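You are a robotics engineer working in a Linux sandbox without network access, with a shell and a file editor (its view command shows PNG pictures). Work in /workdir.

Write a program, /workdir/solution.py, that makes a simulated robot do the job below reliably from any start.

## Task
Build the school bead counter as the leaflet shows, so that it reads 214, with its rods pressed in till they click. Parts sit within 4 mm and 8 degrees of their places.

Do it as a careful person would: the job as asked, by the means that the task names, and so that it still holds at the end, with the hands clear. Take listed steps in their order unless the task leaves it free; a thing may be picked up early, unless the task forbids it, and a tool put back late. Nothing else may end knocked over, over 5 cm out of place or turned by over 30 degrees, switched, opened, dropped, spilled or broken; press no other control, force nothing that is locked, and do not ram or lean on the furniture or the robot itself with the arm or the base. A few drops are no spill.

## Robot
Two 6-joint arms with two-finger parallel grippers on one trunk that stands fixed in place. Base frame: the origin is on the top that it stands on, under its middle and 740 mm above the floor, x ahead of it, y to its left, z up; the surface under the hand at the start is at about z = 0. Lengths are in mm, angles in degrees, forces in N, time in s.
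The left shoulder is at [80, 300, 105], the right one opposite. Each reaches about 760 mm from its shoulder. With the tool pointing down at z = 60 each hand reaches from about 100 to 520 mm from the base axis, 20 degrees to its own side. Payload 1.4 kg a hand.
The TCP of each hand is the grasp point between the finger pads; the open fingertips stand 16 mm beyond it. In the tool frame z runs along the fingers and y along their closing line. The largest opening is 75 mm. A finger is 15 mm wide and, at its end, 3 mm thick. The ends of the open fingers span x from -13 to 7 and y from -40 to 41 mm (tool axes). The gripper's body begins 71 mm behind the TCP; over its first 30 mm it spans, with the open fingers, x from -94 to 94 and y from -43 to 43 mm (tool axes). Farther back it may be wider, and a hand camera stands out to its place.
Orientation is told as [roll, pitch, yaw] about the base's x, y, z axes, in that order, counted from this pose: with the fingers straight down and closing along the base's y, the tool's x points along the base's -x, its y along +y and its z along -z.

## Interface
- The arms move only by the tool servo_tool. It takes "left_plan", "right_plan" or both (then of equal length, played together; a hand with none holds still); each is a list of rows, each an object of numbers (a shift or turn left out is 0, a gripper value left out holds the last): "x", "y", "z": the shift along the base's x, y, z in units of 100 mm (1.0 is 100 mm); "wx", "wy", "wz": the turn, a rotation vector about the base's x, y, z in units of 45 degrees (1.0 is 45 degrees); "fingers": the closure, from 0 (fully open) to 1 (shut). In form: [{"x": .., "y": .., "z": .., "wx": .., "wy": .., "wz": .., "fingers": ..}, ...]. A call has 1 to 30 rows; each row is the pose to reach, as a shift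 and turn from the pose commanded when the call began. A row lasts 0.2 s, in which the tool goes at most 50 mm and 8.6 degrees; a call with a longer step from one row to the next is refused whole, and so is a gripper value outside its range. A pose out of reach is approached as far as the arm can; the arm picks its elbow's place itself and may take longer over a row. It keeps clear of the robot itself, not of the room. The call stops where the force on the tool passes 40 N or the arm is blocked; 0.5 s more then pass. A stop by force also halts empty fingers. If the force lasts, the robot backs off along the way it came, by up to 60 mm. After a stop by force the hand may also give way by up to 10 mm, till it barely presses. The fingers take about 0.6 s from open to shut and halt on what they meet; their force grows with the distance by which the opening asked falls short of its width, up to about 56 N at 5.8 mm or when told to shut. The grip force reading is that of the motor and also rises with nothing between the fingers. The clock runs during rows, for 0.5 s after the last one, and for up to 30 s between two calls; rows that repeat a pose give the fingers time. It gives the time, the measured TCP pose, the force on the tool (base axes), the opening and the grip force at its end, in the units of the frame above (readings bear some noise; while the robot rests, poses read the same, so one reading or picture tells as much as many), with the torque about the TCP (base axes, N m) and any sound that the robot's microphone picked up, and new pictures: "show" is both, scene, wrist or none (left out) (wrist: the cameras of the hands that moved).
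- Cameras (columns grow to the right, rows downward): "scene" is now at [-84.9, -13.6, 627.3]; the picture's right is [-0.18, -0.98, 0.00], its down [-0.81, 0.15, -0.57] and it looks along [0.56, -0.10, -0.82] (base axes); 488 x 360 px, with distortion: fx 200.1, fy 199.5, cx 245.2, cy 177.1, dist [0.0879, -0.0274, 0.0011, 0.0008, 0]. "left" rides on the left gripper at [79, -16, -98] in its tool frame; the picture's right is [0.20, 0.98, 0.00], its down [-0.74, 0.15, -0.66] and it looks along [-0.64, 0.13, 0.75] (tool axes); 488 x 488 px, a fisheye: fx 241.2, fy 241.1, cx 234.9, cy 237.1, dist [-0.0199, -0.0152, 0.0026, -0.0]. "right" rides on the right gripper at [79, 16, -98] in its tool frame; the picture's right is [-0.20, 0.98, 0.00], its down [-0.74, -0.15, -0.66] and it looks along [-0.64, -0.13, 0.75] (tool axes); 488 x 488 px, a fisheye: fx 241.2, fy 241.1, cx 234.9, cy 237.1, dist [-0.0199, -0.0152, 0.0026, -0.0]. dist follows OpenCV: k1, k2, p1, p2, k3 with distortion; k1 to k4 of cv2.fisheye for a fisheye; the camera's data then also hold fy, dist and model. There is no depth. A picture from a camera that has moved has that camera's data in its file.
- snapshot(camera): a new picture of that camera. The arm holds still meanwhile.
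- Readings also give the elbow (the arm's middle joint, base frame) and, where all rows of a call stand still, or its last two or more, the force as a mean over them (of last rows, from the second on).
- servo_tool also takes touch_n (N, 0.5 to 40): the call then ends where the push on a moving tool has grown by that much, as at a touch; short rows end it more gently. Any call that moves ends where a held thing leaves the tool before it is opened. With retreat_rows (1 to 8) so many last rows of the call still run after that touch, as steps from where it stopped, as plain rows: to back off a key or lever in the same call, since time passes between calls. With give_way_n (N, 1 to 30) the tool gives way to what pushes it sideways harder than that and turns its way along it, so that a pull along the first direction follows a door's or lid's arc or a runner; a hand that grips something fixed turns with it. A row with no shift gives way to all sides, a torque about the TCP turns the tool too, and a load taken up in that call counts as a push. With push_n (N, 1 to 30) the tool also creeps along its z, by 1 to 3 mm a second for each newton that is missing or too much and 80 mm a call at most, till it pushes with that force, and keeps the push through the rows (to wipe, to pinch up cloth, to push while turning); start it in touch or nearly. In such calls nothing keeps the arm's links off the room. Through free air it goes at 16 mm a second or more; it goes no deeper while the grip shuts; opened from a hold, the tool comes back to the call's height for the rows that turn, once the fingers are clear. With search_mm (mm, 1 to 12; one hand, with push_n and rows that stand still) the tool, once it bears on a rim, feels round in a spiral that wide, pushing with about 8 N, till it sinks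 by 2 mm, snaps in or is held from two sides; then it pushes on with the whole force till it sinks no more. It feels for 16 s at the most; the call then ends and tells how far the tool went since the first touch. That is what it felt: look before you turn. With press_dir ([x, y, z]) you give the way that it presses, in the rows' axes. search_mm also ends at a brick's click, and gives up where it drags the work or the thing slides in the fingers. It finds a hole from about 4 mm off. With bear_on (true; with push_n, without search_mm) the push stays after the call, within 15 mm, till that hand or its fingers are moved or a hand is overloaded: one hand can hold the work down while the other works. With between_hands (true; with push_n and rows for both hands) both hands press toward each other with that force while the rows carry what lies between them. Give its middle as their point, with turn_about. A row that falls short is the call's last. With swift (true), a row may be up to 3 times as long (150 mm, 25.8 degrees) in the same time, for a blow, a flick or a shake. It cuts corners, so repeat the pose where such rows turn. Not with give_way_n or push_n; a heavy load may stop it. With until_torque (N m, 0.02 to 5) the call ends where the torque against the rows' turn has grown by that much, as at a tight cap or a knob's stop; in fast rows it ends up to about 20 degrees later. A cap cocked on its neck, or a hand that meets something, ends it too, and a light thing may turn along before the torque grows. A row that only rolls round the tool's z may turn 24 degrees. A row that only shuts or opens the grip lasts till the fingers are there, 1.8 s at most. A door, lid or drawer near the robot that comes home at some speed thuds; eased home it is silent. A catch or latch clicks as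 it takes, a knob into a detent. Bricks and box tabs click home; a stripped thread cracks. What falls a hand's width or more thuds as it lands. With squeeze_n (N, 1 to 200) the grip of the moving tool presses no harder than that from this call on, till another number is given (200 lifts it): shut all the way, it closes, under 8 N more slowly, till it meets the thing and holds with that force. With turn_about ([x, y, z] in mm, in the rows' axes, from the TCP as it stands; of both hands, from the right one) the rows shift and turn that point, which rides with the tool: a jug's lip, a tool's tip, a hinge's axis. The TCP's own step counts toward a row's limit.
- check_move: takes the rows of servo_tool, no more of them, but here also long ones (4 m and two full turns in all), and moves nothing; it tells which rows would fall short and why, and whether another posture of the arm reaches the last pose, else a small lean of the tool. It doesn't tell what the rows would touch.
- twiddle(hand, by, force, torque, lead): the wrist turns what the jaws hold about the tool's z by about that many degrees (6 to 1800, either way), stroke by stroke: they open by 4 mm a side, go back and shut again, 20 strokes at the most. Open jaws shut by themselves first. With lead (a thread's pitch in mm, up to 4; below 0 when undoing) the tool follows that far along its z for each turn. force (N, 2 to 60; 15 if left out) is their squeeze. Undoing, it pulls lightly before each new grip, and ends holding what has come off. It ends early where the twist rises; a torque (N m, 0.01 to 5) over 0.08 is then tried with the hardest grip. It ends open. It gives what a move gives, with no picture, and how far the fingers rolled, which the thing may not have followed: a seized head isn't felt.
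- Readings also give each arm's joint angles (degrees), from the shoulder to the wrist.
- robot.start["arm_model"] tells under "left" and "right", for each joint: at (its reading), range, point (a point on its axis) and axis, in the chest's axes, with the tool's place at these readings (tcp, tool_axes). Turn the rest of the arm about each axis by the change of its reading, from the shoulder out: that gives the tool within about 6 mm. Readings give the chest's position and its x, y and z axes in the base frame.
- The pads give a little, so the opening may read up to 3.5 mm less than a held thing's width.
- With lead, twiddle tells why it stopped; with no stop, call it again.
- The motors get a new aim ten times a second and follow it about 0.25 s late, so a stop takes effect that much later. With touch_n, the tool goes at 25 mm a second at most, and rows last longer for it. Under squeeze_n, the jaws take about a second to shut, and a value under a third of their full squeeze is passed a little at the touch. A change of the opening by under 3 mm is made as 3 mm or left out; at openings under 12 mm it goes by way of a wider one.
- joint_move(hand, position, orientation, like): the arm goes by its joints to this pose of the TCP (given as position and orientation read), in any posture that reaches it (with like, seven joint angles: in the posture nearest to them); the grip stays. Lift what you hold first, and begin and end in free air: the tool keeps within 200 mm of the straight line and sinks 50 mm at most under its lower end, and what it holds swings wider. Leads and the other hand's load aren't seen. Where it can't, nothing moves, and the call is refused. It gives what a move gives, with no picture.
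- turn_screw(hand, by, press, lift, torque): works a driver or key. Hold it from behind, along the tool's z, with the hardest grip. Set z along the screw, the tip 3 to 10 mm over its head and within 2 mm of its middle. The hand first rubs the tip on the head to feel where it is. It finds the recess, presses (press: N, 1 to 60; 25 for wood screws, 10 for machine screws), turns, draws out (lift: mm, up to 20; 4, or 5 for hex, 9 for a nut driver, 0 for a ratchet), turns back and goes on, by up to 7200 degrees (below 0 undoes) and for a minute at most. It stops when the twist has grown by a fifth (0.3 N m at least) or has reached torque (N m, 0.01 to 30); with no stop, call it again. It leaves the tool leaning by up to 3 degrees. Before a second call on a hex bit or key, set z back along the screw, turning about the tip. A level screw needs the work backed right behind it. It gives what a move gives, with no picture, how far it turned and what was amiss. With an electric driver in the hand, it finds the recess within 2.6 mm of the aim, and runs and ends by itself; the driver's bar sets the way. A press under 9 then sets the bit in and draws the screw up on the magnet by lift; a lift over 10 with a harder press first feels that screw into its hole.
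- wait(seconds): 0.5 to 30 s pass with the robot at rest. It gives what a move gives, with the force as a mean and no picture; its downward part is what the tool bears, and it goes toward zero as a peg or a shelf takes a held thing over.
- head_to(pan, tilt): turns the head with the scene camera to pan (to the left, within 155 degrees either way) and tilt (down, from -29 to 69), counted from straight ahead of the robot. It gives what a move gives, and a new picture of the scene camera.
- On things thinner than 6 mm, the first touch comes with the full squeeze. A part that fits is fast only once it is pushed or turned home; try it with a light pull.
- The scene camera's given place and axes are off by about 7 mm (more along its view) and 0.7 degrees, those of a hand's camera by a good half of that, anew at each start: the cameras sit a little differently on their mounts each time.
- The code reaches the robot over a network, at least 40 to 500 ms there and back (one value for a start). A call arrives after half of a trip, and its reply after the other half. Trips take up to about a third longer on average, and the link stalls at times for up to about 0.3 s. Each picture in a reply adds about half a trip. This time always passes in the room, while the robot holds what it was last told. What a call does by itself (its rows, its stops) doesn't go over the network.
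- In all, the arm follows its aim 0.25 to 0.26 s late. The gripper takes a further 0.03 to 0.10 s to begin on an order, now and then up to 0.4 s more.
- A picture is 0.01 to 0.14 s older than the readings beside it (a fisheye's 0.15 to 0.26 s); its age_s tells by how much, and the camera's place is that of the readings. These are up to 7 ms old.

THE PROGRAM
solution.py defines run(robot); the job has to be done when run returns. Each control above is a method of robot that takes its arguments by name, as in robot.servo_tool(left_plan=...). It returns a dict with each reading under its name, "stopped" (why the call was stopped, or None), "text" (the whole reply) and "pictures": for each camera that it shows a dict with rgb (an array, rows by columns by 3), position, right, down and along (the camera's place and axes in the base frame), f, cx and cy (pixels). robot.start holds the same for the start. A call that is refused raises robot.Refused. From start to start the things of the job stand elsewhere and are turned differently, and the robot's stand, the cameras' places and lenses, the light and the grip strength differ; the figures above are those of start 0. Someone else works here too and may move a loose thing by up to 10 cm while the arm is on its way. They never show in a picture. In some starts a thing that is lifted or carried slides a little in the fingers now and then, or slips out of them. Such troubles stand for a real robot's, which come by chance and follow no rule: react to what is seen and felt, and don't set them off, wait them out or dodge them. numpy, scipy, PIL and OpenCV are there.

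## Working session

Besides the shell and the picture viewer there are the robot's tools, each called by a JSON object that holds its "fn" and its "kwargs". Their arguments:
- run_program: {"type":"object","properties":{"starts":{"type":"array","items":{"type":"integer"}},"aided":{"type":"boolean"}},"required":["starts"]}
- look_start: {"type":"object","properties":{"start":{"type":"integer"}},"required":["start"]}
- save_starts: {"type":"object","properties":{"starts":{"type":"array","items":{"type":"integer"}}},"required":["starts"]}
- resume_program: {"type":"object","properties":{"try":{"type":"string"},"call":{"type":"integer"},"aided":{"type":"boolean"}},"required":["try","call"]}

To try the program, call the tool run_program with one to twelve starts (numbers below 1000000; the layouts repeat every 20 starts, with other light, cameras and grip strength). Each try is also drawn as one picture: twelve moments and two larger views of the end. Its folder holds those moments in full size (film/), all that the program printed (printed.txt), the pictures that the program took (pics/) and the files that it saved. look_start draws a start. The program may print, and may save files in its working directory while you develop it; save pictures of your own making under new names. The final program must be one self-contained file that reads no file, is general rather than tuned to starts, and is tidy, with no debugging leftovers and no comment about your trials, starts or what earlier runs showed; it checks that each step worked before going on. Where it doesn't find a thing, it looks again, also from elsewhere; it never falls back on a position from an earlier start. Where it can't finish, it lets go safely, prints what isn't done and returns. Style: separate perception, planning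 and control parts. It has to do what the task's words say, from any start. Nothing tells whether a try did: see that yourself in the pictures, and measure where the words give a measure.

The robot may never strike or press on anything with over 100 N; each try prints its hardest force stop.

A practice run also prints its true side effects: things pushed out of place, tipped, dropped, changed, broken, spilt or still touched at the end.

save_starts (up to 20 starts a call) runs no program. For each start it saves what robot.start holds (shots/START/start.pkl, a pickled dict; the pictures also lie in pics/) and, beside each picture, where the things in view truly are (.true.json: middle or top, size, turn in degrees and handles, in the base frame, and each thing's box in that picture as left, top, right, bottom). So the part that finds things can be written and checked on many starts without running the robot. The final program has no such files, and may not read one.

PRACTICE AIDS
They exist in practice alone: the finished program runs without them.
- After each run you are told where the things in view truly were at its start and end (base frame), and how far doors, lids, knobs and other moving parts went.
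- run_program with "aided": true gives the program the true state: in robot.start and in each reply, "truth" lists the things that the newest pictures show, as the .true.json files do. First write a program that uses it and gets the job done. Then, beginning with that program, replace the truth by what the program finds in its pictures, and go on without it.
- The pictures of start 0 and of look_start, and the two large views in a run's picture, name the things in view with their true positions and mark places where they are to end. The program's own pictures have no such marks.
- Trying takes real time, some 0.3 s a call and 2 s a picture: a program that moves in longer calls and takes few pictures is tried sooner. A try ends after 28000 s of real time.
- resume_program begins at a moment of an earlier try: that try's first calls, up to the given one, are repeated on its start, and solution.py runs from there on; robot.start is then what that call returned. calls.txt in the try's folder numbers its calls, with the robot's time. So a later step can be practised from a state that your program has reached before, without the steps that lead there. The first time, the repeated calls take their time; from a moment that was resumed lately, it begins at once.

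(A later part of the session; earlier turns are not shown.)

```bash
cd /workdir && sed -n 2130,2620p solution.py
```

```text
                self.aim = self.arm.reading
                return
            self.follow([pose if angle > 0.6 else shifted(now, miss)], 12.0)
            strain += self.aim[:3, 3] - self.arm.reading[:3, 3]
            if self.leaning or np.linalg.norm(strain) > self.MOST_STRAIN:
                break
        self.aim = shifted(self.arm.reading, strain)
        raise Setback(f"the {self.side} hand doesn't get to its place")

    def push(self, pose, stride, force=0.0):
        """Goes on in touch; with force, asks each joint for as much more as it yields when pressing down so hard."""
        joints = self.arm.joints_for(pose)
        tool, points, axes = self.arm.kinematics.chain(joints)
        torques = np.sum(axes * np.cross(tool[:3, 3] - points, -force * EZ), 1) / 1000
        self._play([self.arm.kinematics.chain(joints + torques / self.STIFFNESS)[0]] * 2, stride)

    def relax(self):
        """Takes back the strain of a push."""
        self._play([self.arm.reading] * 2, 10.0)

    def set_fingers(self, opening):
        self._play([self.aim], opening=opening)

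    def spans(self, part):
        """Whether the fingers stand as far apart as the part is wide."""
        return -4.0 < self.arm.opening - 2 * part.half[1] < 0.3


class Worker:
    """The skills of the two hands: looking, travelling, picking up and mating."""
    HEAD_SIGMA = [8.0, 8.0, 8.0, 0.9, 0.9, 0.9]
    NUDGES = [(0, 0), (0, 0), (2, 0), (-2, 0), (0, 2), (0, -2), (4, 0), (-4, 0)]
    LEEWAYS = (10.0, 3.0)
    MOST_CHECKS = 100

    def __init__(self, robot):
        self.robot, belief = robot, Belief()
        self.hands = [Hand(robot, belief, side) for side in ("right", "left")]
        self.head = Camera(belief, picture_pose(robot.start["pictures"]["scene"]), self.HEAD_SIGMA)
        self.scene = Scene(belief)
        self.planner = Planner(self.scene, [hand.arm for hand in self.hands])
        self.busy, self.goal, self.mated = self.hands[0], None, None

    # ---- Travelling

    def engage(self, arm):
        """Returns the hand of this arm, once the other one has made way."""
        if arm is not self.busy.arm:
            self.park(self.busy)
            self.busy = next(hand for hand in self.hands if hand.arm is arm)
        return self.busy

    def rise(self, hand):
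        column = self.planner.column(hand.arm, hand.arm.pose())
        if column[-1][2, 3] > column[0][2, 3] + 6:
            hand.follow(column[1:])

    def travel(self, hand, pose, short=0.0, opening=None):
        """Goes up, across at cruising height, and down to short above a pose."""
        self.engage(hand.arm)
        self.rise(hand)
        self.check_load(hand)
        self.goal, column = pose, self.planner.column(hand.arm, pose)
        legs = self.planner.cruise(hand.arm, hand.arm.pose(), column[-1])
        if legs is None:
            raise Setback(f"the {hand.side} arm has no clear way")
        hand.follow([step for leg in legs for step in leg + leg[-1:]], 45.0, opening)
        descent = [step for step in column[-2::-1] if step[2, 3] >= pose[2, 3] + short]
        if descent:
            hand.follow(descent)

    def park(self, hand):
        self.busy = hand
        if gap_between(hand.arm.pose(), self.planner.home(hand.arm))[0] > 30:
            self.travel(hand, self.planner.home(hand.arm))

    def first_in_reach(self, options, leeways=LEEWAYS):
        """The best of these grips or stances that keeps clear of the robot itself by one of the leeways, or None."""
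        options = sorted(options, key=lambda option: -option.score)[:self.MOST_CHECKS]
        for leeway, option in itertools.product(leeways, options):
            hand = self.engage(option.arm)
            if hand.clears_robot(self.planner.trial_route(option.arm, option.pose(-option.depth), leeway)):
                return option
        return None

    def recover(self):
        """After a setback, frees the working hand, draws it up round the robot's body, and finds what has fallen.

        A part that is in its seat is let go rather than pulled at. One that has had two setbacks since it was
        gripped may sit badly in the fingers, and is put down to be gripped anew.
        """
        hand = self.busy
        if self.goal is not None:
            self.planner.failed_at.append((hand.arm, self.goal))
        self.goal = None
        if self.mated:
            self.let_go(hand, self.mated)
        hand.relax()
        self._has_lost_load(hand)
        for column in self.planner.ways_up(hand.arm):
            if hand.clears_robot([hand.arm.reading_for(pose) for pose in column]):
                hand.follow(column)
                break
        for part in self.scene.parts:
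            if part.fell:
                self.need(part)
        hand.setbacks += 1
        if hand.setbacks % 2 == 0:
            self.unload(hand)

    def heard(self, sound):
        return any(sound in hand.sounds for hand in self.hands)

    # ---- Looking

    def head_view(self):
        return View(self.robot.snapshot(camera="scene")["pictures"]["scene"], self.head)

    def _has_lost_load(self, hand):
        part = hand.arm.load
        if part is None or hand.spans(part):
            return False
        self.scene.dropped(part)
        return True

    def check_load(self, hand):
        part = hand.arm.load
        if self._has_lost_load(hand):
            raise Setback(f"the {part.name} has slipped out of the fingers")

    def look(self, hand, *wanted, around=None):
        """Takes a picture with a hand's camera; returns whether it confirms all the wanted parts."""
        self.check_load(hand)
        confirmed = self.scene.observe(hand.view(), wanted, around)
        return all(part in confirmed for part in wanted)

    def go_to_lookout(self, hands, target, facing=None):
        """Brings the one of these hands that has the best view over a target; returns it, or None."""
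        options = [(score + 3 * (hand is self.busy), hand, pose)
                   for hand in hands for score, pose in self.planner.lookouts(hand.arm, target, facing)]
        if not options:
            return None
        _, hand, pose = max(options, key=lambda option: option[0])
        self.travel(hand, pose)
        self.planner.looked_from.append((hand.arm, pose))
        return hand

    def inspect(self, part, target, facing=None):
        """Looks for a part around a target, from a lookout that hasn't been used yet if possible."""
        hand = self.go_to_lookout(self.hands, target, facing)
        return hand is not None and self.look(hand, part, around=target)

    def locate(self, part):
        """Searches for a lost part: with the head's camera, at its last place, and then all over the table."""
        self.scene.overview(self.head_view())
        near = part.position() if part.known else self.busy.arm.pose()[:3, 3]
        last_places = [near, near - 90 * EX] if part.known else []
        return any(self.inspect(part, target) for target in last_places + self.planner.search_points(near))

    def need(self, part):
        """Finds a part if it is lost; a long one that has fallen is also looked at broadside, to learn how it lies."""
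        if part.lost and self.locate(part) and part.fell and part.spine.any() and part.parent is None:
            side = unit(np.cross(part.pose()[:3, :3] @ part.spine, EZ))
            self.inspect(part, part.position(), -np.sign(side[0]) * side)
        if part.lost:
            raise Setback(f"the {part.name} isn't to be found")

    def confirm(self, part):
        """Whether a part shows where it has just been left, from here or else from other sides."""
        return self.look(self.busy, part) or any(self.inspect(part, part.position()) for _ in range(3))

    def calibrate(self, hand, target):
        """Lets a hand's camera learn from the base and the beads how its arm truly stands."""
        for _ in range(3):
            view = self.go_to_lookout([hand], target) and hand.view()
            if view and self.scene.calibrate(view):
                self.scene.observe(view)
                return
        raise Setback(f"the {hand.side} camera doesn't recognise the parts")

    def _still_holds(self, hand, anchor, option, planned):
        """Looks at the part that a grip or stance refers to; returns whether that is still about as planned."""
        self.look(hand, anchor)
        if anchor.lost:
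            raise Setback(f"the {anchor.name} isn't where it was")
        distance, angle = gap_between(planned, option.pose())
        return distance < 15 and angle < 5

    # ---- Picking up and putting down

    def _choose_grip(self, parts, seat):
        """A grip that brings one of the parts to the seat, or else a grip or drag that takes it to a better place."""
        if all(part.root().lost for part in parts):
            self.need(parts[0].root())
        parts = sorted((part for part in parts if not part.root().lost),
                       key=lambda part: (part.lost, np.linalg.norm(part.position() - seat.pose()[:3, 3])))
        offers = (lambda part: self.planner.grips(part, [seat]),
                  lambda part: self.planner.grips(part, self.planner.relay_places(part, seat)),
                  self.planner.drags)
        for leeway, offer, part in itertools.product(self.LEEWAYS, offers, parts):
            grip = self.first_in_reach(offer(part), [leeway])
            if grip:
                return grip
        for part in parts:
            part.root().lost = True
        raise Setback(f"there is no way to grip the {parts[0].name}")

    def _reach_for(self, grip):
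        """Brings the fingers to a part in steps, looking before each; returns the hand."""
        hand, part, planned = self.engage(grip.arm), grip.part, grip.pose()
        self.travel(hand, planned, 60.0 if isinstance(part, Rod) else 45.0, grip.opening)
        for gap, tolerance in ((18.0, 2.0), (0.0, 1.0)):
            if not self._still_holds(hand, part.root(), grip, planned):
                raise Setback(f"the {part.name} lies otherwise than planned")
            hand.settle(grip.pose(gap), tolerance)
        return hand

    def pick(self, grip):
        hand, part = self._reach_for(grip), grip.part
        hand.set_fingers(0.0)
        if not hand.spans(part):
            hand.set_fingers(grip.opening)
            self.scene.dropped(part)
            raise Setback(f"the fingers have missed the {part.name}")
        self.scene.grasped(hand.arm, part)
        hand.setbacks = 0

    def drag(self, drag):
        hand, bead, start = self._reach_for(drag), drag.part, drag.pose(-drag.PRESS)
        for share in np.linspace(0, 1, int(np.linalg.norm(drag.way) / 20) + 2):
            hand.push(shifted(start, share * drag.way), 5.0, 2.0)
        hand.relax()
        self.scene.set_down(bead, bead.position() + drag.way)
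        self.rise(hand)
        self.confirm(bead)

    def let_go(self, hand, seat):
        """Opens the fingers on a part that is at its seat, and draws the hand up."""
        hand.relax()
        hand.set_fingers(hand.arm.load.OPENINGS[-1])
        self.scene.released(hand.arm, seat)
        self.mated = None
        if seat.retreat:
            hand.follow([hand.arm.pose() @ frame(-seat.retreat * EZ)], 10.0)
        self.rise(hand)

    def put_down(self, hand, places):
        """Leaves the held part at the first of these resting places that it can be brought to."""
        part = hand.arm.load
        stances = (self.first_in_reach(self.planner.stances(hand.arm, place)) for place in places)
        stance = next(filter(None, stances), None)
        if stance is None:
            raise Setback(f"there is no way to put the {part.name} down")
        self.travel(hand, stance.pose(), 35.0)
        if stance.depth:
            self.mate(hand, stance)
        else:
            self.look(hand)
            with contextlib.suppress(Setback):
                hand.settle(stance.pose(3.0), 1.5)
        hand.push(stance.pose(-stance.depth - 2.0), 3.0)
        self.let_go(hand, stance.seat)
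        if not part.lost:
            self.look(hand, part)

    def unload(self, hand):
        if hand.arm.load:
            self.put_down(hand, self.planner.resting_places(hand.arm.load))

    def take(self, parts, seat):
        """Gets one of the parts into a hand; returns that hand."""
        for _ in range(4):
            for hand in self.hands:
                if hand.arm.load in parts:
                    return hand
            grip = self._choose_grip(parts, seat)
            (self.drag if isinstance(grip, Drag) else self.pick)(grip)
        raise Setback(f"the {parts[0].name} can't be got at")

    def bring(self, parts, seat):
        """Brings one of the parts high over the seat, changing the grip on the way if need be; returns the stance."""
        for _ in range(5):
            hand = self.take(parts, seat)
            stance = self.first_in_reach(self.planner.stances(hand.arm, seat))
            if stance is None:
                self.put_down(hand, self.planner.relay_places(hand.arm.load, seat))
                continue
            planned = stance.pose()
            self.travel(hand, planned, CRUISE)
            if self._still_holds(hand, self.scene.base, stance, planned):
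                return stance
        raise Setback(f"there is no way to bring the {parts[0].name} to its place")

    # ---- Mating

    def _line_up(self, hand, stance, planned):
        """Comes down in steps till a picture shows the part just over its seat."""
        for gap in (18.0, 5.0, 5.0, 5.0):
            hand.settle(stance.pose(gap), 2.0 if gap > 5 else 1.5, stance.end())
            if not self._still_holds(hand, stance.seat.body.root(), stance, planned):
                raise Setback(f"the {stance.part.name} or its seat has shifted")
            if gap_between(hand.arm.pose(), stance.pose(5.0))[0] < 3.5:
                break

    def mate(self, hand, stance):
        """Starts the held part into its seat, and feels that it goes in."""
        part, seat, planned = stance.part, stance.seat, stance.pose()
        for nudge in self.NUDGES:
            self._line_up(hand, stance, planned)
            nudge = rotation(EZ * bearing(-stance.pose()[:3, 0])) @ [*nudge, 0.0]
            hand.settle(shifted(stance.pose(3.0), nudge), 0.6, stance.end())
            hand.push(shifted(stance.pose(-part.PROBE), nudge), 4.0)
            self.check_load(hand)
            if -seat.gap(part) > part.ENTERED:
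                self.scene.entered(part, seat)
                self.mated = seat
                return
            self.scene.missed(part, seat)
            hand.push(shifted(stance.pose(8.0), nudge), 6.0)
        raise Setback(f"the {part.name} doesn't go in")

    def regrip(self, rod, seat):
        """Grips a rod that stands loose in its seat; returns the stance that the hand then has."""
        hand = self.take([rod], seat)
        self.mated = seat
        return Stance(hand.arm, seat, flat_frame(np.zeros(3), rod.heading() - bearing(seat.pose()[:3, 0])), 0.0)

    def press(self, hand, stance):
        """Pushes the held rod home, harder each time till it clicks; easing off in between lets it straighten."""
        for force in (17.0, 25.0, 33.0):
            with contextlib.suppress(Setback):
                hand.push(stance.pose(-stance.depth), 6.0, force)
            if not self.heard("snap"):
                hand.relax()
            if self.heard("snap"):
                return


class Assembly:
    """The steps of the leaflet."""
    ATTEMPTS = 12

    def __init__(self, robot):
        self.robot, self.worker = robot, Worker(robot)
        self.scene, self.base = self.worker.scene, self.worker.scene.base

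    def survey(self):
        """Finds the base and the beads, and calibrates both arms on them."""
        worker, scene = self.worker, self.scene
        right, left = worker.hands
        scene.first_overview(View(self.robot.start["pictures"]["scene"], worker.head))
        if self.base.lost or sum(not bead.lost for bead in scene.beads) < 3:
            worker.park(left)
            worker.park(right)
            scene.first_overview(worker.head_view())
        beads = [bead.position() for bead in scene.beads if not bead.lost]
        if self.base.lost or not beads:
            raise Setback("the base and the beads aren't to be seen")
        worker.rise(right)
        worker.busy = left
        worker.calibrate(left, np.mean(beads, 0))
        worker.park(left)
        scene.note_hems(worker.head_view())
        worker.calibrate(right, self.base.position())
        scene.anchor(right.arm)

    def read_labels(self):
        """Looks at the base's long sides till it is clear which rod counts the hundreds."""
        base = self.base
        for side in (1, -1, 1, -1):
            self.worker.need(base)
            if abs(base.sense) < 3:
                self.worker.inspect(base, apply(base.pose(), side * base.half[1] * EY), side * base.pose()[:3, 1])
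        if abs(base.sense) < 2:
            raise Setback("the labels on the base can't be read")

    def _start_rod(self, seat):
        """Has a hand hold a rod that is started in the seat; returns its stance."""
        worker, scene, base = self.worker, self.scene, self.base
        if base.rods[seat.hole]:
            return worker.regrip(base.rods[seat.hole], seat)
        worker.need(scene.rod_tray)
        if not (scene.holder.known or worker.inspect(scene.holder, scene.rod_tray.position())):
            raise Setback("the rods aren't to be seen")
        stance = worker.bring([rod for rod in scene.rods if rod not in base.rods], seat)
        worker.mate(worker.busy, stance)
        return stance

    def fit_rod(self, hole):
        worker, base = self.worker, self.base
        worker.need(base)
        if not worker.heard("snap"):
            stance = self._start_rod(Seat(base, frame(base.mouth(hole) + Rod.half[2] * EZ), base.HOLE_DEPTH, hole))
            worker.press(worker.busy, stance)
            worker.let_go(worker.busy, stance.seat)
            if not worker.heard("snap"):
                self.scene.dropped(stance.part)
                raise Setback("the rod hasn't clicked")
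        worker.look(worker.busy, base)

    def _check_seated(self, part, hole):
        """Makes sure that a part shows in the counter, or else that it lies nowhere else."""
        if not self.worker.confirm(part):
            self.scene.dropped(part)
            if not self.worker.locate(part):
                self.base.attach(part, hole)
            if part.parent is not self.base:
                raise Setback(f"the {part.name} has fallen off")

    def thread_bead(self, column, level):
        worker, base = self.worker, self.base
        worker.need(base)
        hole = base.hole_of(column)
        seat, stack = Seat(base.rods[hole], frame((Rod.half[2] + Bead.half[2]) * EZ), 40.0, hole), base.stacks[hole]
        if len(stack) == level or seat.gap(stack[-1]) > -seat.depth:
            stance = worker.bring(stack[level:] or self.scene.loose_beads(COLUMNS[column][0]), seat)
            worker.mate(worker.busy, stance)
            worker.busy.push(stance.pose(-worker.planner.free_depth(stance, 70.0)), 10.0)
            worker.let_go(worker.busy, seat)
        self._check_seated(base.stacks[hole][-1], hole)
        if seat.gap(base.stacks[hole][-1]) > -seat.depth:
            raise Setback("the bead has stuck at the top of its rod")

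    def _rail_sits(self):
        """Whether both ends of the rail are down on the rods; in doubt it is looked at from other sides."""
        rail, base = self.scene.rail, self.base
        for _ in range(3 * (rail.parent is base)):
            ends = apply(rail.local_pose(), [base.PITCH * EX, -base.PITCH * EX])
            if ends[:, 2].max() < base.place_for(rail)[2] + 3.5:
                return True
            self.worker.inspect(rail, rail.position())
        return False

    def fit_rail(self):
        worker, rail, seat = self.worker, self.scene.rail, RailSeat(self.base)
        worker.need(self.base)
        if not self._rail_sits():
            stance = worker.bring([rail], seat)
            worker.mate(worker.busy, stance)
            worker.busy.push(stance.pose(-seat.depth), 4.0, 6.0)
            worker.let_go(worker.busy, seat)
        self._check_seated(rail, seat.hole)
        if not self._rail_sits():
            raise Setback("the rail doesn't sit on all three rods")

    def steps(self):
        """Yields each step's name and action, in the leaflet's order; an action that is run again does what is left."""
        yield "finding the parts", self.survey
        yield "reading the labels", self.read_labels
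        for hole in sorted(range(3), key=lambda hole: -apply(self.base.pose(), self.base.mouth(hole))[1]):
            yield "pressing in a rod", functools.partial(self.fit_rod, hole)
        for column, (colour, count) in enumerate(COLUMNS):
            for level in range(count):
                yield f"threading a {colour} bead", functools.partial(self.thread_bead, column, level)
        yield "setting the rail on", self.fit_rail

    def attempt(self, name, action):
        """Tries a step till it works; returns whether it did."""
        for hand in self.worker.hands:
            hand.sounds = ""
        for count in range(self.ATTEMPTS):
            try:
                if count:
                    self.worker.recover()
                action()
                return True
            except (Setback, self.robot.Refused) as setback:
                print(f"{name}: {setback}")
        return False

    def clear_hands(self):
        """Puts down what is still held, and parks both hands."""
        worker = self.worker
        if worker.mated:
            worker.let_go(worker.busy, worker.mated)
        worker.busy.relax()
        for hand in sorted(worker.hands, key=lambda hand: hand is not worker.busy):
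            worker.unload(hand)
            worker.park(hand)


def run(robot):
    assembly = Assembly(robot)
    for name, action in assembly.steps():
        if not assembly.attempt(name, action):
            print(f"Not done: {name}, and the steps after it.")
            break
    else:
        print("The bead counter is built and reads 214.")
    if not assembly.attempt("clearing the hands", assembly.clear_hands):
        print("Not done: clearing the hands.")
```

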